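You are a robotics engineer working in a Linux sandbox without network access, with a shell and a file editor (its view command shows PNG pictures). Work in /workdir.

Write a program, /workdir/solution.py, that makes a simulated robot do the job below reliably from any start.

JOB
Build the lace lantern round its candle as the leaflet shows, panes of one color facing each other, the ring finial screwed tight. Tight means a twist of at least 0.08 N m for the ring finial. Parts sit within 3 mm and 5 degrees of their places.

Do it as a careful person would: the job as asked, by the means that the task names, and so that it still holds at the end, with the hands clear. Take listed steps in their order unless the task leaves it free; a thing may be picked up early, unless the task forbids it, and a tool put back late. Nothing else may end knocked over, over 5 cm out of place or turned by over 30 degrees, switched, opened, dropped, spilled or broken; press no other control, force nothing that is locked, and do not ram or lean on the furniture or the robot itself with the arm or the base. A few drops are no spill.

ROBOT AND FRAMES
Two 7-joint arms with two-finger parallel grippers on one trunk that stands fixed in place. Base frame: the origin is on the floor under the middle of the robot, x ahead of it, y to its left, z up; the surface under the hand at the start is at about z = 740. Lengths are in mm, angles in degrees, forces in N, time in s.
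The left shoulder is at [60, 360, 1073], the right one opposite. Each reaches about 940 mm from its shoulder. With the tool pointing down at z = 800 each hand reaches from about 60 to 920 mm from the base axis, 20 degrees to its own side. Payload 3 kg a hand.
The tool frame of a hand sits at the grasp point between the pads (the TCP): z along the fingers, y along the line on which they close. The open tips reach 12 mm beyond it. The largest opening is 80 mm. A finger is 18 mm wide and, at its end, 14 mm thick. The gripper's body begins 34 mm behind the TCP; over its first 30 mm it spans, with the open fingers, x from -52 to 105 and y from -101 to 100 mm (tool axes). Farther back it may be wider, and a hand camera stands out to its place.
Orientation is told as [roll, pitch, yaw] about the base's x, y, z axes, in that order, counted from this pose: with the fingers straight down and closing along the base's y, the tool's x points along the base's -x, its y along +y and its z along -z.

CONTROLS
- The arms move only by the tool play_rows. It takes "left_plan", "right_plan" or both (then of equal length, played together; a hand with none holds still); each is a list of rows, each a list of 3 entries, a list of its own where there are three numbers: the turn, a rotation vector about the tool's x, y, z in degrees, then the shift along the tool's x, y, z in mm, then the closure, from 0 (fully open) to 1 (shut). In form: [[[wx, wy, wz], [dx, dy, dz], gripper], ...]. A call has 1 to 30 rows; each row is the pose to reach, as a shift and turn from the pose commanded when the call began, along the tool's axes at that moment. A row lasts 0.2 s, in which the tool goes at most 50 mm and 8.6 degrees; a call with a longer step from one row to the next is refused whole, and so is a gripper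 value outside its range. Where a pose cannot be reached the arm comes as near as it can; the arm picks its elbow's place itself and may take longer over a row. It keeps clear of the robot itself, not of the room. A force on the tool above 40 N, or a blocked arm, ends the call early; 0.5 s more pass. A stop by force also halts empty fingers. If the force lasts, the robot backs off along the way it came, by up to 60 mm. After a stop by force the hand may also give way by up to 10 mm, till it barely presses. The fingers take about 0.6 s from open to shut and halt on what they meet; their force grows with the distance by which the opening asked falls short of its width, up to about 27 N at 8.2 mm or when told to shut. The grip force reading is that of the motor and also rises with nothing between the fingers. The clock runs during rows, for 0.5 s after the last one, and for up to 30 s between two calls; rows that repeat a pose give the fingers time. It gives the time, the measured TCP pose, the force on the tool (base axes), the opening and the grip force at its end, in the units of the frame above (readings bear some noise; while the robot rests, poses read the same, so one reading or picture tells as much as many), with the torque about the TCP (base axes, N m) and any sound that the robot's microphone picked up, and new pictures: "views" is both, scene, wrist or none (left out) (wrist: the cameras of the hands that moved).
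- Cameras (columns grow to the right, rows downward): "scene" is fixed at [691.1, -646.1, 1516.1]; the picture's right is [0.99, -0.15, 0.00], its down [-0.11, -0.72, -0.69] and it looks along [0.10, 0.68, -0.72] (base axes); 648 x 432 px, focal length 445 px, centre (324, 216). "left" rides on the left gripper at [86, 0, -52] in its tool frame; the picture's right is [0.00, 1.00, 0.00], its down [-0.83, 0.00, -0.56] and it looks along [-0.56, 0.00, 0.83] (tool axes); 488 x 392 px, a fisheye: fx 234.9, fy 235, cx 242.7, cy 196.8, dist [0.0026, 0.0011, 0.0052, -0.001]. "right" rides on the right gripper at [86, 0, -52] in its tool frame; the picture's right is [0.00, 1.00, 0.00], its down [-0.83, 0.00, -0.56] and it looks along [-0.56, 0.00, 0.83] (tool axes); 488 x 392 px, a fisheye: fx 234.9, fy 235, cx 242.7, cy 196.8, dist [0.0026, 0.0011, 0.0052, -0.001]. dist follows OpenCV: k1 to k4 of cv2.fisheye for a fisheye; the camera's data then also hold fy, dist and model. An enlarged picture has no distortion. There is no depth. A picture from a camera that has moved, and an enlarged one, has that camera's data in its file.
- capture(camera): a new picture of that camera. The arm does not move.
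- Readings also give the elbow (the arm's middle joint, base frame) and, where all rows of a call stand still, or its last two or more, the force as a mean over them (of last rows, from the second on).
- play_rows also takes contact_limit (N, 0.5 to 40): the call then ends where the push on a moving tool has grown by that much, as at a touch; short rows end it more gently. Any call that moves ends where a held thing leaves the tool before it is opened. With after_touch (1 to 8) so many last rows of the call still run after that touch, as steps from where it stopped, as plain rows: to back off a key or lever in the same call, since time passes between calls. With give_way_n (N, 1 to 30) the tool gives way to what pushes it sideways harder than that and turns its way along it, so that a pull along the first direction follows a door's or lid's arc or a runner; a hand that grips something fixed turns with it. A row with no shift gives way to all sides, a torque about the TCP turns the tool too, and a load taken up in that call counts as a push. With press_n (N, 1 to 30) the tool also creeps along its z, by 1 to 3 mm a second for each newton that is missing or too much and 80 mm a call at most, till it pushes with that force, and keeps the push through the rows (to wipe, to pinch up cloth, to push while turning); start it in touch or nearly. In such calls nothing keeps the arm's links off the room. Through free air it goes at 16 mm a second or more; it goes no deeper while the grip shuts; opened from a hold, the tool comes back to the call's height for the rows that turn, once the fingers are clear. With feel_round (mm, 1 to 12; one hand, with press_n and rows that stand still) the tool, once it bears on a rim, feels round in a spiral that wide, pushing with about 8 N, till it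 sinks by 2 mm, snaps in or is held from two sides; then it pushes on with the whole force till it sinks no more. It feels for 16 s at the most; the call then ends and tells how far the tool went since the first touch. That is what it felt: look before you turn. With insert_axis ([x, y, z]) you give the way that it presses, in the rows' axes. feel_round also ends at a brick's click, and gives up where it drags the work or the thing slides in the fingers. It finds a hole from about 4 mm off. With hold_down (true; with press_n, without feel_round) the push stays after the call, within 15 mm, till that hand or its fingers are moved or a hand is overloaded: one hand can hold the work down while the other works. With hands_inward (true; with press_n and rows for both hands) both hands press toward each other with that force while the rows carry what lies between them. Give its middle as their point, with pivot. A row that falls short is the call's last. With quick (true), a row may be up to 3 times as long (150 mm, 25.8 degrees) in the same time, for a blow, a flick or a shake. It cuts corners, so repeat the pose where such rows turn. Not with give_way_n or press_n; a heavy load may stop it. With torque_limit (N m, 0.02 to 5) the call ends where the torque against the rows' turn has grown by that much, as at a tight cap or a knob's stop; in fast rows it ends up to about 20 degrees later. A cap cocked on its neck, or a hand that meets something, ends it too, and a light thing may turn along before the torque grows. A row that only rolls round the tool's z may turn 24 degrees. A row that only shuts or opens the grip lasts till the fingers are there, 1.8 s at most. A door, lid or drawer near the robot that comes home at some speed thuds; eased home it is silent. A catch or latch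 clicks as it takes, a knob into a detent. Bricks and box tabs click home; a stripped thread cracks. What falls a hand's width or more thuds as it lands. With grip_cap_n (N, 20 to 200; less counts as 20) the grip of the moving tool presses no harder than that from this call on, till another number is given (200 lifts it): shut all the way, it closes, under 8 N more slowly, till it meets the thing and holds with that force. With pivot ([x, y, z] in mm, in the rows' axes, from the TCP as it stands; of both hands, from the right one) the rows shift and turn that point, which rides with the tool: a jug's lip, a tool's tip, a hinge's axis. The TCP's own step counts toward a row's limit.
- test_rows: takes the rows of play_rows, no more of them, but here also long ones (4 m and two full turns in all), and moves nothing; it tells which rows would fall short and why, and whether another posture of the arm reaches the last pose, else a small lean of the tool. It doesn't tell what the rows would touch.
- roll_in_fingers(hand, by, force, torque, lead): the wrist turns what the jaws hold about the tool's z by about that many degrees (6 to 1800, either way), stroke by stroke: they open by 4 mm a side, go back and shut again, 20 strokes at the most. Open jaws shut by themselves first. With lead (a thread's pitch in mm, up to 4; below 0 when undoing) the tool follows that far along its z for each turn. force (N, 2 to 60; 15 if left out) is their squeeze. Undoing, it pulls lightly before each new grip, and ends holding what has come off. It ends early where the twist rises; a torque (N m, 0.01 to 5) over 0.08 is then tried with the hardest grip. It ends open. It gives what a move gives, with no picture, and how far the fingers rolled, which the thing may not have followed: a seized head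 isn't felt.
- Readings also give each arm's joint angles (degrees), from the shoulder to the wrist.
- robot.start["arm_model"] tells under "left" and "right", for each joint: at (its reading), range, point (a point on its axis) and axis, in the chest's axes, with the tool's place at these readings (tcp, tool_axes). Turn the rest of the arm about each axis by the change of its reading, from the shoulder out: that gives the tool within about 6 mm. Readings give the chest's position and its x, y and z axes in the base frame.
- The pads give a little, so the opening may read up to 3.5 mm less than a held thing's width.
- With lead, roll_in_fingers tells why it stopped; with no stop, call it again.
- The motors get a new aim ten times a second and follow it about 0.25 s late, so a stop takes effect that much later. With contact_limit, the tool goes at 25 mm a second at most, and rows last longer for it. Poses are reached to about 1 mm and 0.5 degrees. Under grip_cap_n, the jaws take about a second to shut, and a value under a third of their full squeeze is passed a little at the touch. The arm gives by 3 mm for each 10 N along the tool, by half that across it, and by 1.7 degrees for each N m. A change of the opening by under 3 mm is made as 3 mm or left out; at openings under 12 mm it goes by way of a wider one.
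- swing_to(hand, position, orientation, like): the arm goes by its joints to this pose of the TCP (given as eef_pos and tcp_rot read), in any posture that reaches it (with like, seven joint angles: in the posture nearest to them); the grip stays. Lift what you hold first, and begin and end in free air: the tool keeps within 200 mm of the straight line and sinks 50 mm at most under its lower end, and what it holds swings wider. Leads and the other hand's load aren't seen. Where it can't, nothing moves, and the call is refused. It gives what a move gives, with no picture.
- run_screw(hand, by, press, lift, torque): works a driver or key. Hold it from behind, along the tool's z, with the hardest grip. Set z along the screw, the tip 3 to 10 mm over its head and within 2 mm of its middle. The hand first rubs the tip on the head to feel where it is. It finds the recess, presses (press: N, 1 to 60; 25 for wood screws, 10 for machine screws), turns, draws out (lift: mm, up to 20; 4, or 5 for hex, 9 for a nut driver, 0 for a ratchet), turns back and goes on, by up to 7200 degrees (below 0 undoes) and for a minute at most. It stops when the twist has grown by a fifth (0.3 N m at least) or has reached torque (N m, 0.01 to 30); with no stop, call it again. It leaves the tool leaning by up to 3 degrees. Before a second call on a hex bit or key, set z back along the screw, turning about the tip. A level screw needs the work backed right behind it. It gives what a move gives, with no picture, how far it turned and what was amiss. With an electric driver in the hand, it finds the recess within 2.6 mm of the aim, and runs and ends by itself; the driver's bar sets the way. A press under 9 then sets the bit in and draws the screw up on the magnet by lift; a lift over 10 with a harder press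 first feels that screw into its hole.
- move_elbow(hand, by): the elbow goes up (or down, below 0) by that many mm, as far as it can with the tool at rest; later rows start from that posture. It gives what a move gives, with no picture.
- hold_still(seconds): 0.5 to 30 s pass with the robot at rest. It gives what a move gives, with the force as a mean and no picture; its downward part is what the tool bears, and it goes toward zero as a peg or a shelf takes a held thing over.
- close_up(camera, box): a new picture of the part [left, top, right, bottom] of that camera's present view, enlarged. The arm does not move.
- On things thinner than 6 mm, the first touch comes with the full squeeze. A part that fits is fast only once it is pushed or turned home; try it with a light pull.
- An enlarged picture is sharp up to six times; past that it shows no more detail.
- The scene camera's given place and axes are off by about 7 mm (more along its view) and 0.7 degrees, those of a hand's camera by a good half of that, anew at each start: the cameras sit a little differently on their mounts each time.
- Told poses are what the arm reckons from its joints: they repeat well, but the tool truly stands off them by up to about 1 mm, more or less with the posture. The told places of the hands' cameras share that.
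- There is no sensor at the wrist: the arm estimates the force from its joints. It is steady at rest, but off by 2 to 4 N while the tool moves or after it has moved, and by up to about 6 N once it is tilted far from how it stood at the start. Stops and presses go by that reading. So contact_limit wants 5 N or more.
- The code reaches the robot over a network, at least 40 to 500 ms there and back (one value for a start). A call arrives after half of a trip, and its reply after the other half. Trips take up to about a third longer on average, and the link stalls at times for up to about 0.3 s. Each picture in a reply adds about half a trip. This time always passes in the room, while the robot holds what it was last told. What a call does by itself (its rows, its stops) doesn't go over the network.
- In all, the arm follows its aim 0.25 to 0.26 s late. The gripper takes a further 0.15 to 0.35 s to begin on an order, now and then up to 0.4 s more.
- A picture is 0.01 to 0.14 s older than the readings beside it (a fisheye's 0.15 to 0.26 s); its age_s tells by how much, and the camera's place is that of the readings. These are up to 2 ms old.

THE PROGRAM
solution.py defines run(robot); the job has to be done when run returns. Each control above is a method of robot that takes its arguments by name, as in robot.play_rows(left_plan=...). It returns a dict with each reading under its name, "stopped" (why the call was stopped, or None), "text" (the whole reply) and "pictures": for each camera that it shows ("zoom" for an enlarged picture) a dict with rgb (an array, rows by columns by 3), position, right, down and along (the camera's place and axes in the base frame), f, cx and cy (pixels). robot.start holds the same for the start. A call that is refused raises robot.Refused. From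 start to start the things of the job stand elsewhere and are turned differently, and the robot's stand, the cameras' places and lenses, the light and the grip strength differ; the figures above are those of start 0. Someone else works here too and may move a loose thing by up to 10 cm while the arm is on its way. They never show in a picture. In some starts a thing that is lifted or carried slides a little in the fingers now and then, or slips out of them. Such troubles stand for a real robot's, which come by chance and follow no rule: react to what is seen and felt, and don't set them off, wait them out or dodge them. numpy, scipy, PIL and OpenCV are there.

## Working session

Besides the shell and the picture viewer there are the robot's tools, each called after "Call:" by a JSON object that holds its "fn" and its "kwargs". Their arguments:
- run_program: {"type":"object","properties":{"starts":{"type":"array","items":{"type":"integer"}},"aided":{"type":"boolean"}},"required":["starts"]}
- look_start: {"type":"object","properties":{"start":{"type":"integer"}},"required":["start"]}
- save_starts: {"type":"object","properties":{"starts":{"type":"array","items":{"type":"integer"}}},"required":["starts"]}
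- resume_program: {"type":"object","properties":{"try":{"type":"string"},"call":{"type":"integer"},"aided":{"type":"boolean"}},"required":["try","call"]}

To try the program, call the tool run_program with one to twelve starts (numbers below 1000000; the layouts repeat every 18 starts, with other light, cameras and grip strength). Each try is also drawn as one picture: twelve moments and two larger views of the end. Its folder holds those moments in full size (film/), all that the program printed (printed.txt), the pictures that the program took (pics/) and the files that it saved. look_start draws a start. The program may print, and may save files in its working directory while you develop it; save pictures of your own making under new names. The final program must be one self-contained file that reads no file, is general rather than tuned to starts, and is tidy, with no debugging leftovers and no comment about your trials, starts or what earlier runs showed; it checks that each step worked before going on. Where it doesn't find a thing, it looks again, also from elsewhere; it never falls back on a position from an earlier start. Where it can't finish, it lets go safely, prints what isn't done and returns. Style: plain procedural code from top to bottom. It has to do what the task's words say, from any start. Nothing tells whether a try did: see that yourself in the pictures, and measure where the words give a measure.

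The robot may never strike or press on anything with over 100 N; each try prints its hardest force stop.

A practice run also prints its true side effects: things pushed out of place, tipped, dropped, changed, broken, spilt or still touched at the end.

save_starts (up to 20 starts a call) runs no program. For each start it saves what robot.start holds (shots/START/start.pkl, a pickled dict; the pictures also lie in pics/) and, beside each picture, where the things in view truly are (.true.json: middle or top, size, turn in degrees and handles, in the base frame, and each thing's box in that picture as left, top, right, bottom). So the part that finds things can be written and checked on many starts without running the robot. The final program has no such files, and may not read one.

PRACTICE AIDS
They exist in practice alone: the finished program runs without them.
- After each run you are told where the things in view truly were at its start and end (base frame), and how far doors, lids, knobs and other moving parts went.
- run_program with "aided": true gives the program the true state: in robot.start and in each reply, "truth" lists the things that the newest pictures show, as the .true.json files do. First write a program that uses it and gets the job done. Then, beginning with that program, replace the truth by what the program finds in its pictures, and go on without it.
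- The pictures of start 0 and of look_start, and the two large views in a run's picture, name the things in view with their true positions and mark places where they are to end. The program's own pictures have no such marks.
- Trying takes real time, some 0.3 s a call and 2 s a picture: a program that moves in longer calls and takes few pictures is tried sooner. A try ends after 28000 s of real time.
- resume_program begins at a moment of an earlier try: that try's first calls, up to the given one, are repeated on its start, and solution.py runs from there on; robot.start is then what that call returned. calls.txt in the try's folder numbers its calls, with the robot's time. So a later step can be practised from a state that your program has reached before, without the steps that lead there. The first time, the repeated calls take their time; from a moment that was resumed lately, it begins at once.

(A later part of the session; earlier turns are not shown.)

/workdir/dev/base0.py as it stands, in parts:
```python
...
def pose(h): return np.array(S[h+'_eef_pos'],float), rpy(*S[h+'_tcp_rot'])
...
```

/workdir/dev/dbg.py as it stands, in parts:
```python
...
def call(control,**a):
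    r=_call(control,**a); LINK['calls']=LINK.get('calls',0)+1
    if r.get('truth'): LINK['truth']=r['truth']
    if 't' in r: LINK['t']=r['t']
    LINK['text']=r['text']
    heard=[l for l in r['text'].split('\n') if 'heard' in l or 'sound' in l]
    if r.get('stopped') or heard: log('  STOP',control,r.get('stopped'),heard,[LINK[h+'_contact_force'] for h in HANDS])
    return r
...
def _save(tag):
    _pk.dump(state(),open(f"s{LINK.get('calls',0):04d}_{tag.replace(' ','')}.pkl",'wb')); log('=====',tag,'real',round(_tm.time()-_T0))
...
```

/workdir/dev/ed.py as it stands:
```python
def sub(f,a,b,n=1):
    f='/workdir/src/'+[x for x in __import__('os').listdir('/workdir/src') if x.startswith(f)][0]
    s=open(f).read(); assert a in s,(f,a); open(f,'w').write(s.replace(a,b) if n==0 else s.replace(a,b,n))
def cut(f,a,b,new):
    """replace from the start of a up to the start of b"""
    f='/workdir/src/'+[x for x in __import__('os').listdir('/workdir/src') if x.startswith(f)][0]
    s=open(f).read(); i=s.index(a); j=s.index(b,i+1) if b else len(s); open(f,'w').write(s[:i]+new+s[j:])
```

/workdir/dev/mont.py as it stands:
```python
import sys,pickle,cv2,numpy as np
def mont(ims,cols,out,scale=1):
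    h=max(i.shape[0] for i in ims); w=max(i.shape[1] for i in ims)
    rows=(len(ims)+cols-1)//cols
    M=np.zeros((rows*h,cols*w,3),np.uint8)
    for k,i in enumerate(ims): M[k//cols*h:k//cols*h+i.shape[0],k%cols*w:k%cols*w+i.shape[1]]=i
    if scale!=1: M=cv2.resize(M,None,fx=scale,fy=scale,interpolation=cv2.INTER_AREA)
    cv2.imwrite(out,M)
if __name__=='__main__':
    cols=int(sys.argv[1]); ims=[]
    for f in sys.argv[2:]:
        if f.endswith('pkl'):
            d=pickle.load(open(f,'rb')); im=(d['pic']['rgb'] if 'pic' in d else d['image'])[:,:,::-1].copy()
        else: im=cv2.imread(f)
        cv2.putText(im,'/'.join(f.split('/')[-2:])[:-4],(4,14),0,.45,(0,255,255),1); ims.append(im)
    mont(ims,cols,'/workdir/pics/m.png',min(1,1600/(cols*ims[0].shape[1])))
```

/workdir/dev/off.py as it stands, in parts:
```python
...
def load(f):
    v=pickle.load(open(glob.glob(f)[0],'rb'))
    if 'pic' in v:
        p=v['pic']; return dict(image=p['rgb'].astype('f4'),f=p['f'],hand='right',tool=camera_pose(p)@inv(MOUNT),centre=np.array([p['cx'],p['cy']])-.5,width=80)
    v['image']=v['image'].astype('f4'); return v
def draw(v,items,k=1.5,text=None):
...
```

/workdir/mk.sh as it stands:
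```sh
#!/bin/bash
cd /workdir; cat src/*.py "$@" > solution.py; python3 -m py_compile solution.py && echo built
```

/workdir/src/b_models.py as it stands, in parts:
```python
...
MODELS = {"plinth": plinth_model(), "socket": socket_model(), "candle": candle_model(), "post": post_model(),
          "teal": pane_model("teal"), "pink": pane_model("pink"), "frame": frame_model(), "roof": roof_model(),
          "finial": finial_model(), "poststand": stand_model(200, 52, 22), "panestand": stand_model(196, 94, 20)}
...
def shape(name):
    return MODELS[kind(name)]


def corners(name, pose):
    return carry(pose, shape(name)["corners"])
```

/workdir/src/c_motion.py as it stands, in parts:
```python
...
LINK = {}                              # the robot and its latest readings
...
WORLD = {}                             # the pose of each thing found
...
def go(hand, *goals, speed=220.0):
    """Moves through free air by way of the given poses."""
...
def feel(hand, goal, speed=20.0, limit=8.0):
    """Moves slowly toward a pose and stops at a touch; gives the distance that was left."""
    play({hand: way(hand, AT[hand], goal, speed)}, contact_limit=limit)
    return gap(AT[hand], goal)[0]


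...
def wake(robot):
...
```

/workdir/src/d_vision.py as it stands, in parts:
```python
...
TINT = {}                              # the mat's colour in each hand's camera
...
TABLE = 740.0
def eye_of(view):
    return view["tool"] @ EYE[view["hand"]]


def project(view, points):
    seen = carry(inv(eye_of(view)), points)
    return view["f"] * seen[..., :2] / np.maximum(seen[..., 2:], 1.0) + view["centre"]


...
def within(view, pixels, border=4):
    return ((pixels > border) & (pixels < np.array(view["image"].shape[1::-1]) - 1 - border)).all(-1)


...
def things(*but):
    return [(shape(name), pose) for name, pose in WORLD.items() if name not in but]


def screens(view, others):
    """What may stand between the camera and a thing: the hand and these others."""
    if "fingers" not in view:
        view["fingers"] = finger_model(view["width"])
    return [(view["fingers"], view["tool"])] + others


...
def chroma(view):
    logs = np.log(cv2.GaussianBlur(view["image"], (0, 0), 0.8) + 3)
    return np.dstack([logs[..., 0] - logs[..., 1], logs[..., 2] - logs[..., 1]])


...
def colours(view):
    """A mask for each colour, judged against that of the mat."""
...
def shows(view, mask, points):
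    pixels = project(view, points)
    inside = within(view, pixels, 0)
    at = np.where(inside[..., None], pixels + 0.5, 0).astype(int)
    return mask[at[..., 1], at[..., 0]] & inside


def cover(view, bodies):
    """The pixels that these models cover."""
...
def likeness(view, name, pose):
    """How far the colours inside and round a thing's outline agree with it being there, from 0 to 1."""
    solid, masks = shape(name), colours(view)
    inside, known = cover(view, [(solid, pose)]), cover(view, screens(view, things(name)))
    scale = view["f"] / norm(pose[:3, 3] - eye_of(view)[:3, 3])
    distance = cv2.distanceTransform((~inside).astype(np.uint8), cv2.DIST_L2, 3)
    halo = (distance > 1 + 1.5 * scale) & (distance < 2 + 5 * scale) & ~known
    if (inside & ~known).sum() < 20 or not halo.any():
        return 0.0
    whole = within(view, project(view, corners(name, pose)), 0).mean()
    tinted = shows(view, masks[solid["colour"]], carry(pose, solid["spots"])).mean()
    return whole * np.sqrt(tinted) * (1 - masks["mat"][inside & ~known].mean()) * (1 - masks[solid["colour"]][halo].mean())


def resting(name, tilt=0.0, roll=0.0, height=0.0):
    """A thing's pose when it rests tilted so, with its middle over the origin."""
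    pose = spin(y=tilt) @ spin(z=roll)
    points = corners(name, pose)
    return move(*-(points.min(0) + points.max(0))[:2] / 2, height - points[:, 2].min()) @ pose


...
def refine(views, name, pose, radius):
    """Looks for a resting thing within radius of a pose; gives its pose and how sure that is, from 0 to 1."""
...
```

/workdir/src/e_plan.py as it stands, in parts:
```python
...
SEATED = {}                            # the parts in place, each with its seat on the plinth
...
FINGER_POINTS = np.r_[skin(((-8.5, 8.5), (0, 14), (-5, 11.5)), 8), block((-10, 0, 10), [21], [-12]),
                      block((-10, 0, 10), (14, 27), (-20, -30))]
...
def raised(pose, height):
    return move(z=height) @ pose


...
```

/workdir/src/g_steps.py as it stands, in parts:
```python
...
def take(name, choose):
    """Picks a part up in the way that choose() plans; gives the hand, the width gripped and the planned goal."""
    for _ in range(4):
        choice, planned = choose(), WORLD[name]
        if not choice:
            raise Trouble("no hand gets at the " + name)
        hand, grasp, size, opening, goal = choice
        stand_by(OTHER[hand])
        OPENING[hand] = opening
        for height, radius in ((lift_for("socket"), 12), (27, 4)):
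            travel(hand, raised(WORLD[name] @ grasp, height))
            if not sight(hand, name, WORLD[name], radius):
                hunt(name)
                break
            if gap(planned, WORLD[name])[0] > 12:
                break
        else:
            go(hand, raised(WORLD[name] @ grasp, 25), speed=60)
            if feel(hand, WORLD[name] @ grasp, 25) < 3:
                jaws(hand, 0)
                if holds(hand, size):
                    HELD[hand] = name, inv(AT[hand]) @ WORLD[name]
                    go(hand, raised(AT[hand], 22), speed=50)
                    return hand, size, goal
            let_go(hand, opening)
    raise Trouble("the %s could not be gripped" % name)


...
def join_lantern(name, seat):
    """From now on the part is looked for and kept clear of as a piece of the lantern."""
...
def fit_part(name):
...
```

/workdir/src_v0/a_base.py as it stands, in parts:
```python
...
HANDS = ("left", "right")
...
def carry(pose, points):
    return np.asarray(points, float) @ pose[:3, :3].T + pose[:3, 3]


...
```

```bash
cd /workdir; cut -c1-170 runs/020_start0/log.txt | sed -n '40,$p' | grep -v 'photo.*sight'
```

```text
[32 65s]   refine finial share 0.95 sure 0.93 moved [1.3 1.7] err [ 1.3 -1.2  3.9] yaw 0.1 tilt 104.5/104
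[34 68s]   feel left 0.0 F [-0.4, -1.4, 4.4]
[35 69s]   STOP play_rows stopped in row 1 (right hand): the force on the tool passed its limit at 40 N (the readings are from after the stop); the commanded pose is now 
[35 69s]   jaws right 0 -> 19.3
[36 70s]   took finial right lean 1 spare 150
[38 73s]  photo 23 shift r f 1409 track [ 0.2 -0.2  0.8  0.   0.2 -0. ]
[38 73s]   held finial 0.97 change [-1.9 -0.1  3.9  1.4 -0.5 -0.4] err [ 0.1 -1.1  2.4] yaw -0.5 tilt 102.9/103
[40 76s]   feel left 0.0 F [-0.6, -1.1, 2.9]
[41 77s]   jaws right 33.6 -> 33.1
[43 79s]   refine finial share 0.83 sure 0.82 moved [2.5 2.2] err [ 1.2 -2.8  4.2] yaw 0.7 tilt 104.6/104
[45 81s]   refine plinth share 0.98 sure 0.95 moved [1.2 0.1] err [ 0.3 -1.  -0.2] yaw 0.4 tilt 0.1/0
[47 83s]   refine plinth share 0.95 sure 0.9 moved [0.8 0.1] err [-0.2 -0.3 -0. ] yaw 0.4 tilt 0.1/0
[49 86s]   feel left 0.0 F [-0.6, -0.9, 3.0]
[50 88s]   jaws right 0 -> 34.2
[51 89s]   took plinth right lean 0 spare 62
[53 91s]  photo 27 shift r f 271 track [-0.7  0.5  0.3  0.1 -0.2 -0.1]
[53 91s]   held plinth 0.98 change [ 0.6 -0.1 -0.1 -0.   0.6  0.1] err [-0.3 -1.1 -0.1] yaw -0.0 tilt 0.4/0
[55 94s]   feel left 0.0 F [-0.5, -0.7, 0.9]
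[56 95s]   jaws right 48.5 -> 48.2
[58 97s]   refine plinth share 1.0 sure 0.97 moved [0.7 0. ] err [ 0.4 -1.4 -0.2] yaw 0.0 tilt 0.0/0
[58 97s] ===== socket real 168
[60 104s]   refine socket share 0.91 sure 0.91 moved [2.  3.7] err [ 2.1 -1.6  0.6] yaw 33.6 tilt 0.0/0
[62 106s]   refine socket share 0.99 sure 0.99 moved [1.3 0. ] err [ 1.  -1.   0.9] yaw 33.6 tilt 0.0/0
[64 110s]   feel left 0.0 F [1.0, -1.8, 3.3]
[65 111s]   jaws right 0 -> 46.1
[66 113s]   took socket right lean 20 spare 29
[68 118s]  photo 31 line_up r f 288 track [ 0.6  0.2  0.1  0.  -0.1 -0. ]
[68 118s]   held socket 0.78 change [-0.4  0.   0.  -0.2  0.1  0.1] err [ 0.1 -0.4 -0.5] yaw 34.0 tilt 0.2/0
[68 118s]   lantern 1.0 [656.49 -51.97 739.6 ] 6.1 err [ 0.5 -1.  -0.4] yaw 0.1 tilt 0.0/0
[68 118s]   seat 1.0 [ 0.  0. -0.  0.  0. -0.] part off [-0.5  0.4 36.   0.2 -0.  -0.1]
[70 120s]  photo 32 line_up r f 276 track [ 0.3  0.3 -0.3 -0.1  0.   0.1]
[70 120s]   held socket 0.9 change [-0.4 -0.   0.2  0.  -0.1 -0. ] err [ 0.2  0.2 -0.3] yaw 34.0 tilt 0.2/0
[70 120s]   lantern 1.0 [656.21 -51.74 739.69] 6.1 err [ 0.2 -0.7 -0.3] yaw 0.1 tilt 0.0/0
[70 120s]   seat 1.0 [ 0.  0. -0.  0.  0. -0.] part off [-0.   0.  19.   0.1 -0.1 -0.1]
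[73 124s]   feel left 0.0 F [0.5, 0.2, 1.6]
[74 126s]   feel left 0.0 F [-0.1, -0.7, 1.9]
[75 127s]   jaws right 60 -> 60.1
[77 129s]  photo 33 check_seated r f 300 track [-0.1  0.3 -0.3  0.1 -0.1 -0.3]
[77 129s]   lantern 1.0 [655.86 -52.5  739.33] 6.0 err [-0.1 -0.5 -0.7] yaw -0.0 tilt 0.0/0
[77 129s]   seated 0.91 [ 0.  -0.6  0.1  0.   0.1  0. ] err [ 0.4 -0.5 -0.6] yaw 33.0 tilt 0.1/0
[77 129s] ===== candle real 223
[80 141s]   refine candle share 0.89 sure 0.89 moved [1.7 2.8] err [-0.5 -2.2 -0.6] yaw 20.5 tilt 0.0/0
[82 143s]   refine candle share 0.88 sure 0.87 moved [0.9 5. ] err [-0.1 -3.  -1. ] yaw 15.4 tilt 0.0/0
[84 146s]   feel left 0.0 F [0.7, 0.0, 0.1]
[85 148s]   jaws left 0 -> 35.9
[86 150s]   took candle left lean 0 spare 41
[88 155s]  photo 36 line_up l f 406 track [-0.1 -0.1  0.  -0.2 -0.   0.1]
[88 155s]   held candle 0.86 change [-1.5 -0.1  1.5  0.  -1.1  0. ] err [ 0.3 -0.4 -1.5] yaw 14.9 tilt 1.1/0
[88 155s]   lantern 0.96 [656.04 -52.03 738.43] 5.6 err [ 0.  -0.  -1.6] yaw -0.4 tilt 0.0/0
[88 155s]   seat 0.94 [-0.1  0.4  0.2 -0.  -0.   0. ] part off [ 0.8  2.3 47.2  1.1 -0.   0.2]
[90 157s]  photo 37 line_up l f 646 track [ 0.3  0.3 -0.1  0.  -0.1 -0.3]
[90 157s]   held candle 0.94 change [-0.2  0.1  0.1 -0.4  0.  -0. ] err [ 0.8 -1.1 -1.8] yaw 15.0 tilt 0.4/1
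[90 157s]   lantern 0.85 [656.46 -52.06 738.45] 5.6 err [ 0.5 -0.1 -1.6] yaw -0.4 tilt 0.0/0
[90 157s]   seat 1.0 [ 0.   0.   0.2 -0.  -0.   0. ] part off [-0.4  0.2 31.   0.1  0.4  0.4]
[93 161s]   feel left 0.0 F [0.6, 1.0, -1.3]
[94 163s]   feel left 0.0 F [0.1, 1.3, -0.8]
[95 164s]   jaws left 48.6 -> 49.0
[97 166s]  photo 38 check_seated l f 513 track [ 0.2 -0.5  0.   0.1  0.1  0.1]
[97 166s]   lantern 0.97 [656.09 -51.73 738.38] 6.2 err [ 0.1  0.3 -1.6] yaw 0.2 tilt 0.0/0
[97 166s]   seated 1.0 [-0.4 -1.3  0.4 -0.1  0.1  0. ] err [-0.2  0.5 -1.6] yaw 16.2 tilt 0.2/0
[97 166s] == park roof
[100 179s]   refine roof share 0.79 sure 0.72 moved [1.8 0.3] err [ 0.3 -1.4  0.9] yaw -0.1 tilt 0.0/0
[102 181s]   refine roof share 0.9 sure 0.82 moved [0.6 0. ] err [ 0.5 -0.8  0.8] yaw -0.0 tilt 0.0/0
[104 184s]   feel left 0.0 F [-0.7, -1.2, 1.7]
[105 185s]   jaws right 0 -> 23.6
[106 186s]   took roof right lean 0 spare 34
[108 191s]  photo 41 shift r f 402 track [ 0.   0.1 -0.4 -0.2 -0.   0.4]
[108 191s]   held roof 0.97 change [-0.5 -0.1  0.3 -0.3  0.2  0.1] err [ 0.3 -0.6  0.1] yaw -0.3 tilt 0.5/0
[110 193s]   feel left 0.0 F [-0.1, 0.2, 1.4]
[111 195s]   jaws right 38 -> 37.6
[113 196s]   refine roof share 0.97 sure 0.89 moved [0.6 0.4] err [ 0.4 -1.1  0.6] yaw -0.4 tilt 0.0/0
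[113 196s] ===== post 0 real 315
[116 205s]   refine post 0 share 1.0 sure 0.0 moved [1.  0.3] err [-0.2 -1.2 -0.7] yaw 0.5 tilt 0.2/0
[120 210s]  photo 44 wide_views l f 292 track [ 0.4  0.6  0.1  0.1 -0.   0.2]
[121 210s]  photo 45 wide_views r f 289 track [-0.8 -0.4 -0.4  0.2 -0.1  0.2]
[122 210s]   refine post 0 share 0.33 sure 0.1 moved [8.6 0.7] err [ 111.6 -672.3   -6. ] yaw -31.9 tilt 0.5/0
[123 210s]   refine post 0 share 0.23 sure 0.08 moved [9.6 0.9] err [  87.2 -678.7   -6. ] yaw -31.6 tilt 0.5/0
[127 215s]  photo 48 wide_views l f 292 track [-0.  -0.3 -1.   0.1 -0.   0.1]
[128 215s]  photo 49 wide_views r f 289 track [ 0.3  0.2 -0.9 -0.1 -0.1 -0.3]
[129 215s]   refine post 0 share 0.99 sure 0.92 moved [8. 6.] err [ 1.2 -1.8 -6.1] yaw 0.6 tilt 0.3/0
[132 224s]   refine post 0 share 0.67 sure 0.0 moved [2.7 0.6] err [ 3.5 -0.  -5.9] yaw 0.2 tilt 0.3/0
[136 229s]  photo 52 wide_views l f 292 track [-0.8  0.1 -0.6  0.2  0.1  0.3]
[137 229s]  photo 53 wide_views r f 289 track [ 0.4 -0.4  0.6 -0.2  0.2  0.3]
[138 229s]   refine post 0 share 0.39 sure 0.13 moved [9.3 0.6] err [ 105.4 -668.6   -6. ] yaw -31.7 tilt 0.4/0
[139 229s]   refine post 0 share 0.33 sure 0.11 moved [7.9 9.8] err [ 116.5 -675.3   -6. ] yaw -31.8 tilt 0.6/0
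[140 229s]   refine post 0 share 0.0 sure 0.0 moved [12.7  8. ] err [ 114.9 -656.    -6. ] yaw -37.6 tilt 0.0/0
[144 235s]  photo 57 wide_views l f 292 track [ 0.3  0.2  0.3  0.   0.  -0.2]
[145 235s]  photo 58 wide_views r f 289 track [ 0.4 -0.2  0.3 -0.1  0.2 -0.1]
[146 235s]   refine post 0 share 0.99 sure 0.91 moved [ 7.1 11.6] err [ 1.3 -1.6 -6.1] yaw 0.7 tilt 0.4/0
[149 244s]   refine post 0 share 0.83 sure 0.5 moved [1.6 0.9] err [ 2.6 -0.1 -5.8] yaw 0.2 tilt 0.6/0
[151 245s]   refine post 0 share 0.91 sure 0.0 moved [1.7 0.3] err [ 4.5 -0.2 -5.3] yaw 0.3 tilt 0.7/0
[155 250s]  photo 62 wide_views l f 292 track [-0.2 -0.8  0.   0.1 -0.  -0.3]
[156 250s]  photo 63 wide_views r f 289 track [-0.2  0.3 -0.1  0.4  0.1  0.2]
[157 250s]   refine post 0 share 0.22 sure 0.08 moved [9.8 0.5] err [  89.7 -680.4   -6. ] yaw -31.9 tilt 0.4/0
[161 256s]  photo 65 wide_views l f 292 track [-0.4 -0.1 -0.7 -0.3 -0.2  0.2]
[162 256s]  photo 66 wide_views r f 289 track [ 1.  -0.1 -0.7 -0.1 -0.  -0.3]
[163 256s]   refine post 0 share 0.38 sure 0.26 moved [10.3  8.2] err [-11.4 -27.8  -5.9] yaw -8.4 tilt 0.2/0
[164 256s]   refine post 0 share 1.0 sure 0.93 moved [9.6 7.2] err [ 1.7 -1.9 -6.1] yaw 0.5 tilt 0.6/0
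[167 266s]   refine post 0 share 0.72 sure 0.0 moved [2.3 0.4] err [ 3.4 -0.4 -5.8] yaw 0.5 tilt 0.2/0
[171 271s]  photo 70 wide_views l f 292 track [-0.1 -0.3 -0.2 -0.2  0.1  0. ]
[172 271s]  photo 71 wide_views r f 289 track [-0.3 -0.3  0.4  0.1 -0.4  0.1]
[173 271s]   refine post 0 share 0.32 sure 0.1 moved [8.9 0.5] err [ 105.6 -668.5   -6. ] yaw -31.6 tilt 0.5/0
[177 276s]  photo 73 wide_views l f 292 track [ 0.2 -0.4  0.2  0.1  0.   0.1]
[178 276s]  photo 74 wide_views r f 289 track [ 0.7 -0.1 -1.  -0.   0.1  0.2]
[179 276s]   refine post 0 share 0.43 sure 0.31 moved [11.7  1.8] err [ 2.8 -3.1 -5.9] yaw 20.4 tilt 0.4/0
[179 276s]   TROUBLE in take the post 0 could not be gripped
[179 276s]   TROUBLE in fit_part the post 0 could not be gripped
[179 276s]   TROUBLE in build the post 0 could not be gripped
```

```bash
cd /workdir/dev; cat >> off.py <<'EOF'
def restore(st):
    for k in ('WORLD','HELD','SEATED','EYE','TINT','MAT','OPENING','BIAS'): globals()[k].clear(); globals()[k].update(st[k])
    if st['leaflet']: MODELS['leaflet']=st['leaflet']
    if SEATED:
        n=list(SEATED)[-1]; WORLD[n]=0; join_lantern(n,SEATED[n])
def pic(run,n):
    v=load(f'/workdir/runs/{run}*/v{n:03d}_*'); restore(v['state']); return v
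def maskim(v,k=1):
    im=np.zeros(v['image'].shape,'u1')
    for n,c in (('mat',(120,60,30)),('white',(255,255,255)),('brown',(30,70,140)),('gold',(0,160,200)),('yellow',(0,255,255)),('teal',(200,200,0)),('pink',(180,80,255))): im[colours(v)[n]]=c
    return cv2.resize(im,None,fx=k,fy=k,interpolation=0)
EOF
cat > t7.py <<'EOF'
exec(open('/workdir/dev/off.py').read())
v=pic('020',43); p,s=refine([v],'post 0',WORLD['post 0'],12)
mont([draw(v,[(shape('post'),p,screens(v,things('post 0')))],1),maskim(v)],2,'/workdir/pics/m.png')
print(project(v,carry(p,shape('post')['spots']))[:4]); c=chroma(v)-TINT['left']
for q in project(v,carry(p,shape('post')['spots'])).astype(int)[::3]: print(c[q[1],q[0]],v['image'][q[1],q[0]])
EOF
python3 t7.py
```

```text
[[287.98 389.93]
 [289.96 343.97]
 [227.85 344.38]
 [228.75 390.32]]
[ 0.16 -0.29] [206. 183. 164.]
[ 0.15 -0.28] [208. 187. 169.]
[ 0.15 -0.27] [210. 190. 173.]
[ 0.16 -0.27] [203. 182. 166.]
[ 0.15 -0.26] [205. 186. 170.]
[ 0.15 -0.26] [202. 183. 168.]
```

View /workdir/pics/m.png

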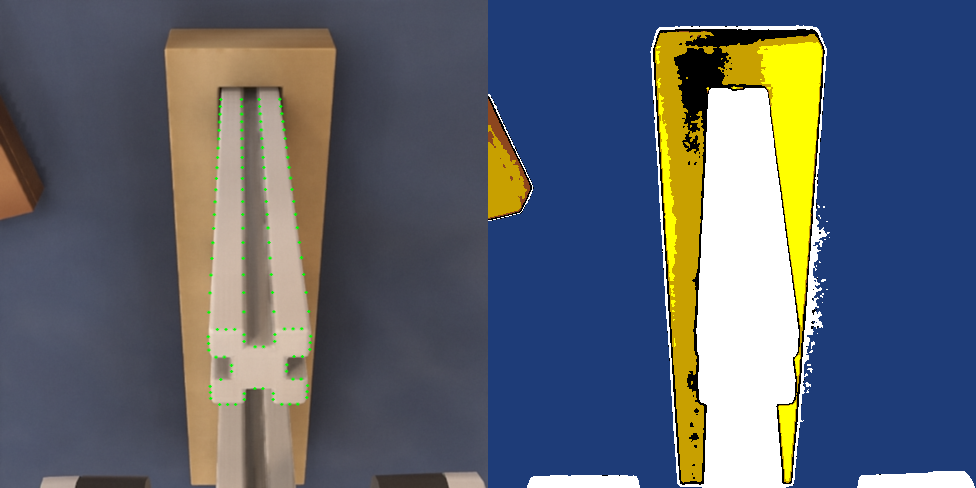

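```bash
cd /workdir/dev; python3 - <<'EOF'
from ed import *
cut('d','    inside, known = cover(view, [(solid, pose)])','def resting','''    inside = cover(view, [(solid, pose)])
    scale = view["f"] / norm(pose[:3, 3] - eye_of(view)[:3, 3])
    distance = cv2.distanceTransform((~inside).astype(np.uint8), cv2.DIST_L2, 3)
    halo = (distance > 1 + 1.5 * scale) & (distance < 2 + 5 * scale) & ~cover(view, screens(view, things(name)))
    whole = within(view, project(view, corners(name, pose)), 0).mean()
    tinted = shows(view, masks[solid["colour"]], carry(pose, solid["spots"])).mean()
    bare = masks["mat"][inside].sum() / (inside.sum() + 1)
    spill = masks[solid["colour"]][halo].sum() / (halo.sum() + inside.sum() / 20 + 1)
    return whole * np.sqrt(tinted) * (1 - bare) * (1 - spill)


''')
sub('g','''            go(hand, raised(WORLD[name] @ grasp, 25), speed=60)
            if feel(hand, WORLD[name] @ grasp, 25) < 3:''','''            tool = WORLD[name] @ grasp
            tool = raised(tool, max(0, TABLE + 2.7 - carry(tool, FINGER_POINTS)[:, 2].min()))
            go(hand, raised(tool, 25), speed=60)
            if feel(hand, tool, 25) < 3:''')
EOF
cat >> dbg.py <<'EOF'
def resume(robot,path):
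    st=dict(robot.start); st['pictures']={h:robot.capture(camera=h)['pictures'][h] for h in HANDS}
    class Rb: pass
    rb=Rb(); rb.start=st; wake(rb); LINK['robot']=robot
    import glob
    f=glob.glob(f'/workdir/runs/{path}*')[0]; st=_pk.load(open(f,'rb'))
    st=st.get('state',st)
    for k in ('WORLD','HELD','SEATED','EYE','TINT','MAT','OPENING','BIAS'): globals()[k].clear(); globals()[k].update(st[k])
    if st['leaflet']: MODELS['leaflet']=st['leaflet']
    if SEATED:
        n=list(SEATED)[-1]; WORLD[n]=0; join_lantern(n,SEATED[n])
    call('capture',camera='scene')
EOF
cat > x1.py <<'EOF'
def run(robot):
    resume(robot,'020_start0/s0113')
    try:
        for name in ("post 0", "post 1", "post 2", "post 3", "teal 0", "pink 0", "teal 1", "pink 1", "frame", "roof"):
            fit_part(name)
        _save('finial')
    except Trouble as e: print(e)
EOF
../mk.sh dev/dbg.py dev/x1.py; sed -n '110,116p' ../runs/020_start0/calls.txt | cut -c1-100
```

```text
built
110 193.4 s play_rows
111 194.6 s play_rows
112 196.2 s play_rows
113 196.3 s close_up
114 200.9 s play_rows
115 204.6 s play_rows
116 204.7 s close_up
```

Call:
{"fn": "resume_program", "kwargs": {"try": "020_start0", "call": 113, "aided": true}}

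```text
start 0: the program ran to its end; ended at 524 s after 208 calls; force stops 1, the hardest at 40 N; side effects: none; picture: runs/021_start0/film.png
truly, at the start (base frame, mm): lantern plinth middle [769.0, -31.0, 750.0], turned -68.0 degrees; candle socket middle [878.0, -217.0, 755.0], turned -27.0 degrees; votive candle middle [789.0, 136.0, 764.0], turned 160.0 degrees; grooved post middle [796.0, 253.0, 814.0], turned -89.0 degrees; grooved post middle [744.0, 252.0, 814.0], turned -89.0 degrees; grooved post middle [692.0, 251.0, 814.0], turned -89.0 degrees; grooved post middle [640.0, 250.0, 814.0], turned -89.0 degrees; pink lace pane middle [765.0, -337.0, 799.0], turned -104.0 degrees; teal lace pane middle [715.0, -325.0, 799.0], turned -104.0 degrees; teal lace pane middle [816.0, -349.0, 799.0], turned -104.0 degrees; pink lace pane middle [866.0, -362.0, 799.0], turned -104.0 degrees; crown frame middle [639.0, 104.0, 749.0], turned -74.0 degrees; lantern roof middle [686.0, -206.0, 770.0], turned -82.0 degrees; ring finial middle [607.0, -38.0, 747.0], turned -113.0 degrees; post stand middle [718.0, 252.0, 751.0], turned 1.0 degrees; pane stand middle [793.0, -344.0, 750.0], turned -14.0 degrees
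truly, at the end (base frame, mm): lantern plinth middle [656.0, -51.0, 750.0], turned -84.0 degrees; candle socket middle [656.0, -51.0, 761.0], turned 53.0 degrees; votive candle middle [656.0, -51.0, 774.0], turned 10.0 degrees; grooved post middle [702.0, -89.0, 814.0], turned -174.0 degrees; grooved post middle [694.0, -5.0, 814.0], turned -174.0 degrees; grooved post middle [610.0, -14.0, 814.0], turned -174.0 degrees; grooved post middle [618.0, -97.0, 814.0], turned -175.0 degrees; teal lace pane middle [652.0, -9.0, 814.0], turned -174.0 degrees; teal lace pane middle [660.0, -93.0, 814.0], turned -174.0 degrees; pink lace pane middle [614.0, -56.0, 814.0], turned 95.0 degrees; crown frame middle [656.0, -51.0, 879.0], turned 6.0 degrees; lantern roof middle [656.0, -51.0, 909.0], turned 6.0 degrees; ring finial middle [784.0, -163.0, 747.0], turned -131.0 degrees; purple satin spool middle [535.0, 544.0, 774.0], turned 11.0 degrees; red satin spool middle [525.0, 597.0, 774.0], turned -169.0 degrees; post stand middle [718.0, 251.0, 751.0], turned 1.0 degrees
```

```bash
cd /workdir; cut -c1-140 runs/021_start0/log.txt | grep -v 'photo\|lantern' | awk '/=====/{n++} n==1||n==5||n==6||n>=9' | sed 's/^\[[0-9]* //'; grep 'seated\|STOP\|=====' runs/021_start0/log.txt | cut -c1-120 | tail -12
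```

```text
196s] ===== post 0 real 209
205s]   refine post 0 share 0.88 sure 0.61 moved [0.5 3.8] err [-0.6 -1.  -0.5] yaw -3.5 tilt 0.2/0
207s]   refine post 0 share 0.98 sure 0.98 moved [1.2 4.1] err [ 0.1 -0.4 -0.6] yaw 0.6 tilt 0.3/0
210s]   feel left 0.0 F [0.3, 1.8, 1.1]
211s]   jaws left 0 -> 17.8
213s]   took post 0 left lean 0 spare 201
218s]   held post 0 0.95 change [-1.5 -0.   1.2  0.   0.8  0.2] err [ 0.4 -0.8 -2.4] yaw -0.7 tilt 0.8/0
218s]   seat 0.99 [ 0.1  0.  -0.3  0.   0.  -0. ] part off [ 0.6  0.2 34.9  0.1  0.8  0.1]
220s]   held post 0 0.93 change [-0.3  0.1  0.1  0.   0.1 -0.3] err [ 0.5 -1.4 -2. ] yaw 0.1 tilt 0.1/1
220s]   seat 1.0 [ 0.   0.  -0.1 -0.   0.   0. ] part off [-0.  -0.4 18.3 -0.1 -0.1 -0.1]
224s]   feel left 0.0 F [0.8, 1.3, 0.6]
226s]   feel left 0.0 F [0.6, 1.7, 0.3]
227s]   jaws left 30 -> 29.8
228s]   seated 0.91 [-0.6 -0.  -0.5  0.1  0.5  0. ] err [ 0.4 -0.5 -1.9] yaw 0.2 tilt 0.5/0
310s] ===== teal 0 real 418
324s]   refine teal 0 share 0.99 sure 0.97 moved [1.2 3. ] err [-0.6 -0.4  0.1] yaw 0.2 tilt 3.0/3
325s]   refine teal 0 share 0.99 sure 0.97 moved [1.3 0.3] err [-1.  -1.6 -0.2] yaw 0.5 tilt 3.1/3
328s]   feel left 0.0 F [-0.2, -0.4, 2.4]
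330s]   jaws right 0 -> 72.2
332s]   took teal 0 right lean 3 spare 79
336s]   held teal 0 0.98 change [ 0.   0.1 -0.5  0.2  0.3  0.4] err [ 0.3 -0.7 -0. ] yaw -0.3 tilt 0.6/0
336s]   seat 0.86 [ 0.1  0.  -0.   0.   0.  -0. ] part off [  1.2  -1.8 143.3  -0.3   0.5   0. ]
338s]   held teal 0 0.92 change [ 0.1 -0.  -0.  -0.  -0.  -0.1] err [ 0.2 -0.1 -0.8] yaw 0.3 tilt 0.1/1
338s]   seat 0.85 [ 0.2 -0.  -0.   0.  -0.  -0. ] part off [  0.3   0.7 126.7   0.1  -0.1  -0.3]
343s]   feel left 0.0 F [-0.9, -0.5, 3.0]
348s]   feel left 0.0 F [-1.1, 0.0, 2.0]
349s]   jaws right 80 -> 80.0
351s]   seated 1.0 [-0.2 -0.  -1.   0.   0.5  0.1] err [ 0.9 -1.7  0.1] yaw -0.1 tilt 0.5/0
351s] ===== pink 0 real 486
355s]   refine pink 0 share 0.98 sure 0.98 moved [2.3 2.9] err [-0.2 -1.6  0.4] yaw 0.4 tilt 2.9/3
357s]   refine pink 0 share 0.99 sure 0.99 moved [1.4 0.4] err [-0.4 -2.4 -0.6] yaw 0.3 tilt 2.5/3
360s]   feel left 0.0 F [0.2, -1.1, 3.5]
362s]   jaws right 0 -> 72.2
363s]   took pink 0 right lean 15 spare 52
371s]   held pink 0 0.89 change [-0.7 -0.1 -1.3 -0.2  1.   0.1] err [-0.2 -0.6 -0.1] yaw -0.1 tilt 1.0/1
371s]   seat 0.93 [ 0.3 -0.1 -0.   0.  -0.  -0.2] part off [  0.   -0.  147.6   0.4   1.    0.2]
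373s]   held pink 0 1.0 change [ 0.2  0.   0.6 -0.  -0.3  0. ] err [ 0.5 -0.8 -0.4] yaw 0.4 tilt 0.4/1
373s]   seat 0.88 [ 0.4 -0.1 -0.   0.  -0.  -0. ] part off [ -0.2   0.1 126.6   0.   -0.4  -0.3]
378s]   feel left 0.0 F [-0.8, -0.6, 3.3]
383s]   feel left 0.0 F [-0.4, -0.2, 3.6]
384s]   jaws right 80 -> 80.0
386s]   seated 1.0 [-0.   0.  -0.4  0.1  0.2 -0.2] err [ 0.1 -0.2 -0.1] yaw 0.5 tilt 0.3/0
454s] ===== frame real 651
467s]   refine frame share 0.95 sure 0.92 moved [1.7 0. ] err [ 0.1  0.3 -1.7] yaw 0.2 tilt 0.0/0
469s]   refine frame share 0.95 sure 0.88 moved [0.5 0. ] err [-0.1 -0.2 -1.7] yaw 0.2 tilt 0.0/0
472s]   feel left 0.0 F [1.1, 2.5, 0.9]
473s]   jaws left 0 -> 29.8
475s]   took frame left lean 0 spare 120
479s]   held frame 0.92 change [-0.7  0.1  0.1 -0.3  0.1 -0.1] err [ 0.2 -0.5 -2. ] yaw 0.9 tilt 0.2/0
479s]   seat 0.81 [-0.1  0.  -0.  -0.  -0.   0. ] part off [-1.2 -0.2 34.8 -0.2  0.1 -0.1]
481s]   held frame 0.94 change [-0.1  0.  -0.1  0.  -0.2 -0. ] err [ 0.8 -0.2 -0.9] yaw 0.3 tilt 0.3/0
481s]   seat 0.0 [-0.1  0.1  0.   0.  -0.   0.1] part off [ 0.4 -0.  17.5 -0.   0.3 -0.1]
486s]   feel left 0.0 F [0.9, 1.0, -1.7]
487s]   feel left 0.0 F [0.9, 0.9, -1.7]
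488s]   jaws left 42 -> 41.8
490s]   seated 0.97 [-0.1 -0.  -1.2 -0.2 -0.1  0.2] err [ 0.4 -0.2 -1.5] yaw 0.2 tilt 0.2/0
490s] ===== roof real 706
501s]   refine roof share 0.93 sure 0.84 moved [0.7 0. ] err [ 0.1 -0.7  1.2] yaw -0.4 tilt 0.0/0
503s]   refine roof share 0.95 sure 0.86 moved [0.7 0.1] err [ 0.  -1.3  0.7] yaw -0.5 tilt 0.0/0
506s]   feel left 0.0 F [-1.2, -0.7, 2.8]
507s]   jaws right 0 -> 23.6
509s]   took roof right lean 0 spare 159
512s]   held roof 0.88 change [-0.7 -0.  -0.6 -0.1  0.7 -0. ] err [-0.1 -1.4 -0. ] yaw 0.4 tilt 0.8/0
512s]   seat 0.6 [-0.3  0.3  0.7 -0.  -0.   0.2] part off [ 2.  -0.8 30.6  0.1  0.8 -0.1]
514s]   held roof 0.92 change [ 0.1 -0.   0.1  0.  -0.2  0.1] err [ 0.4 -0.8  0.3] yaw -0.2 tilt 0.4/1
514s]   seat 0.92 [ 0.3 -0.6 -0.3 -0.   0.   0.2] part off [-1.2  1.  13.4 -0.1 -0.4 -0.3]
515s]   held roof 0.86 change [-0.1  0.  -0.1 -0.   0.  -0.1] err [-0.4 -0.8  0.3] yaw 0.3 tilt 0.1/0
515s]   seat 0.99 [ 0.  -0.9  0.1 -0.   0.   0.2] part off [-0.4 -0.7 14.5  0.   0.1  0.1]
520s]   feel left 0.0 F [-0.1, 0.0, 2.1]
520s]   feel left 0.0 F [-0.3, 0.3, 2.1]
522s]   jaws right 36 -> 35.6
523s]   seated 0.91 [ 0.9 -0.1  0.  -0.   0.1  0.3] err [-0.5 -1.5  1. ] yaw 0.4 tilt 0.1/0
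523s] ===== finial real 759
[144 421s]  photo 40 check_seated r f 565 track [ 0.2 -0.5  0.   0.2  0.4  0.1]
[144 421s]   seated 0.98 [ 0.1  0.  -0.2 -0.1  0.4  0.4] err [ 0.2 -1.6 -0.5] yaw 0.1 tilt 0.4/0
[144 421s] ===== pink 1 real 596
[163 454s]  photo 45 check_seated r f 402 track [-0.2  0.5  0.6 -0.2 -0.  -0.2]
[163 454s]   seated 1.0 [ 0.   0.   0.4 -0.  -0.2  0.1] err [-0.7 -1.8  0.9] yaw -0.1 tilt 0.2/0
[163 454s] ===== frame real 651
[184 490s]  photo 50 check_seated l f 376 track [-0.1  0.3  0.  -0.1  0.2  0.1]
[184 490s]   seated 0.97 [-0.1 -0.  -1.2 -0.2 -0.1  0.2] err [ 0.4 -0.2 -1.5] yaw 0.2 tilt 0.2/0
[184 490s] ===== roof real 706
[206 523s]  photo 56 check_seated r f 514 track [ 0.2 -0.3 -0.7 -0.   0.1 -0.1]
[206 523s]   seated 0.91 [ 0.9 -0.1  0.  -0.   0.1  0.3] err [-0.5 -1.5  1. ] yaw 0.4 tilt 0.1/0
[206 523s] ===== finial real 759
```

View /workdir/runs/021_start0/film.png

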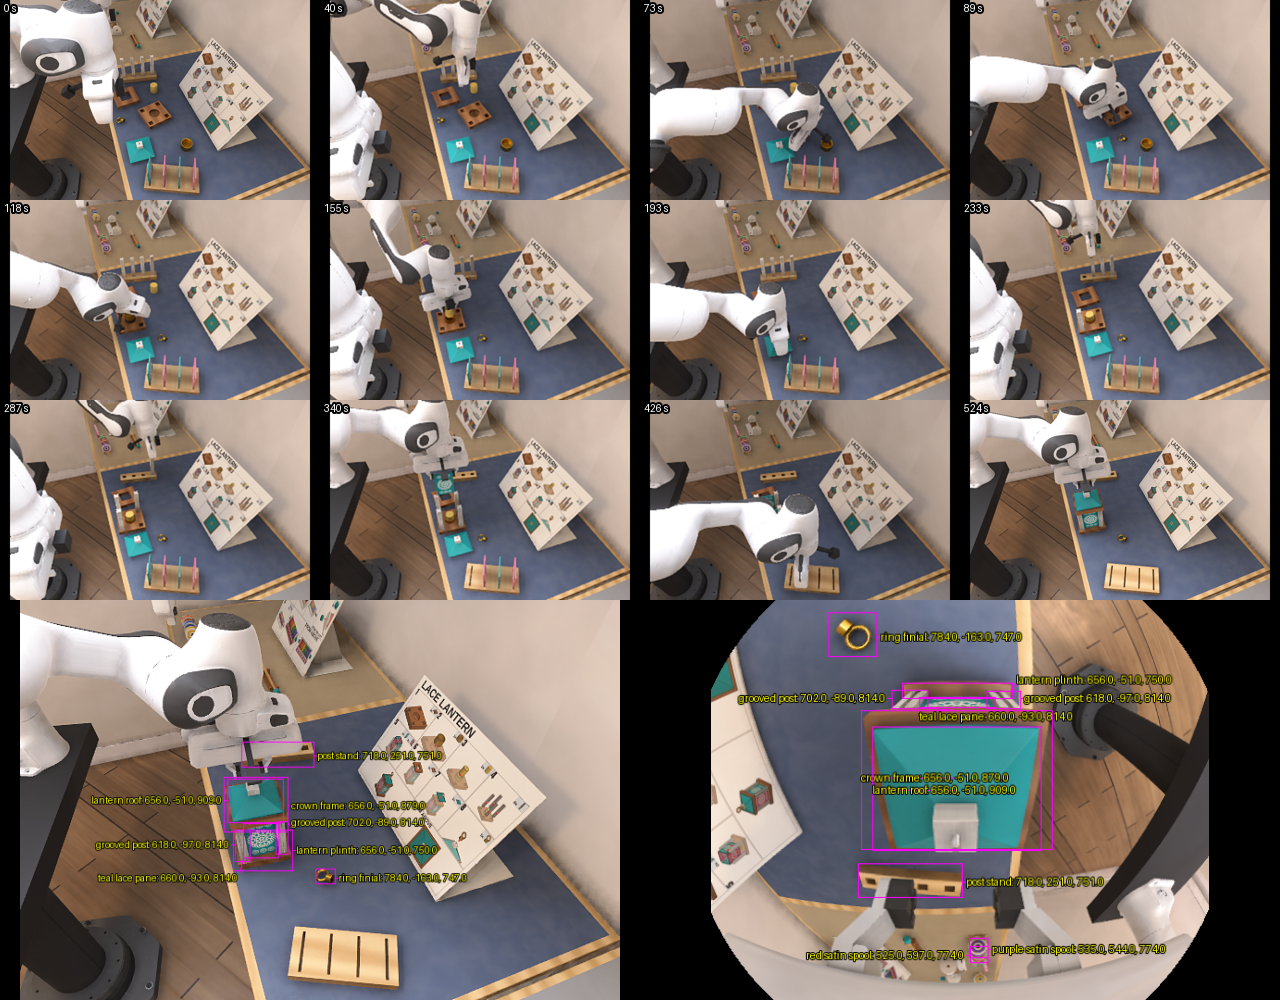

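```bash
cd /workdir; sed -n '/^def run/,$p' runs/017_start0/solution.py | tail -22; cut -c1-200 runs/017_start0/printed.txt | tail -34
```

```text
def run(robot):
    rewake(robot)
    R,L='right','left'
    for i in range(14):
        jaws(R,48); fresh(); print([(t['centre'],t['yaw'],t['foot_top_z'][0]) for t in true('finial')+true('roof')])
        play({R:[AT[R]@spin(z=-20*(k+1)) for k in range(9)]}); jaws(R,0)
        s=stroke(R,180,5,0.2,10)
        if s: break
    hold(R)
    photo(R,cube([686,-206,810],28),tag='stud'); show('finial'); show('roof')
    print(LINK['t'],LINK['calls'])
[([684.0, -206.0, 820.0], -110.0, 798.0), ([684.0, -206.0, 770.0], -82.0, 740.0)]
stroke 180 z [ 685.17 -206.17  834.89] turned 180.0 F [-0.4, 0.2, 3.7] M [0.07, -0.05, 0.08] dt 4.2 None []
[([685.0, -204.0, 819.0], 70.0, 798.0), ([685.0, -204.0, 770.0], -92.0, 740.0)]
stroke 180 z [ 686.07 -206.37  833.49] turned -180.0 F [-1.6, -1.3, 6.8] M [0.07, 0.01, 0.08] dt 6.2 None []
[([685.0, -206.0, 819.0], -110.0, 797.0), ([685.0, -206.0, 770.0], -97.0, 740.0)]
stroke 180 z [ 685.37 -205.87  831.49] turned -180.0 F [-1.6, -0.8, 6.7] M [0.0, 0.05, 0.06] dt 4.2 None []
[([685.0, -204.0, 818.0], 70.0, 797.0), ([685.0, -204.0, 770.0], -106.0, 740.0)]
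stroke 180 z [ 685.27 -206.47  829.89] turned -180.0 F [-0.1, 0.5, 5.0] M [-0.04, 0.15, 0.15] dt 5.0 None []
[([684.0, -207.0, 818.0], -111.0, 796.0), ([684.0, -207.0, 770.0], -112.0, 740.0)]
stroke 180 z [ 685.47 -205.97  828.49] turned 21.0 F [-0.3, -0.4, 2.2] M [0.09, -0.02, 0.08] dt 1.3 stopped in row 3 (right hand): the torque grew by the amount asked; the commanded pose is now the me
   still [-0.1, -0.3, 1.5] [0.09, -0.01, 0.08]
    ring finial [684.0, -206.0, 818.0] -131.0 0 [796.0, 840.0]
    lantern roof [684.0, -206.0, 771.0] -111.0 0 [740.0, 801.0]
101.2 35
```

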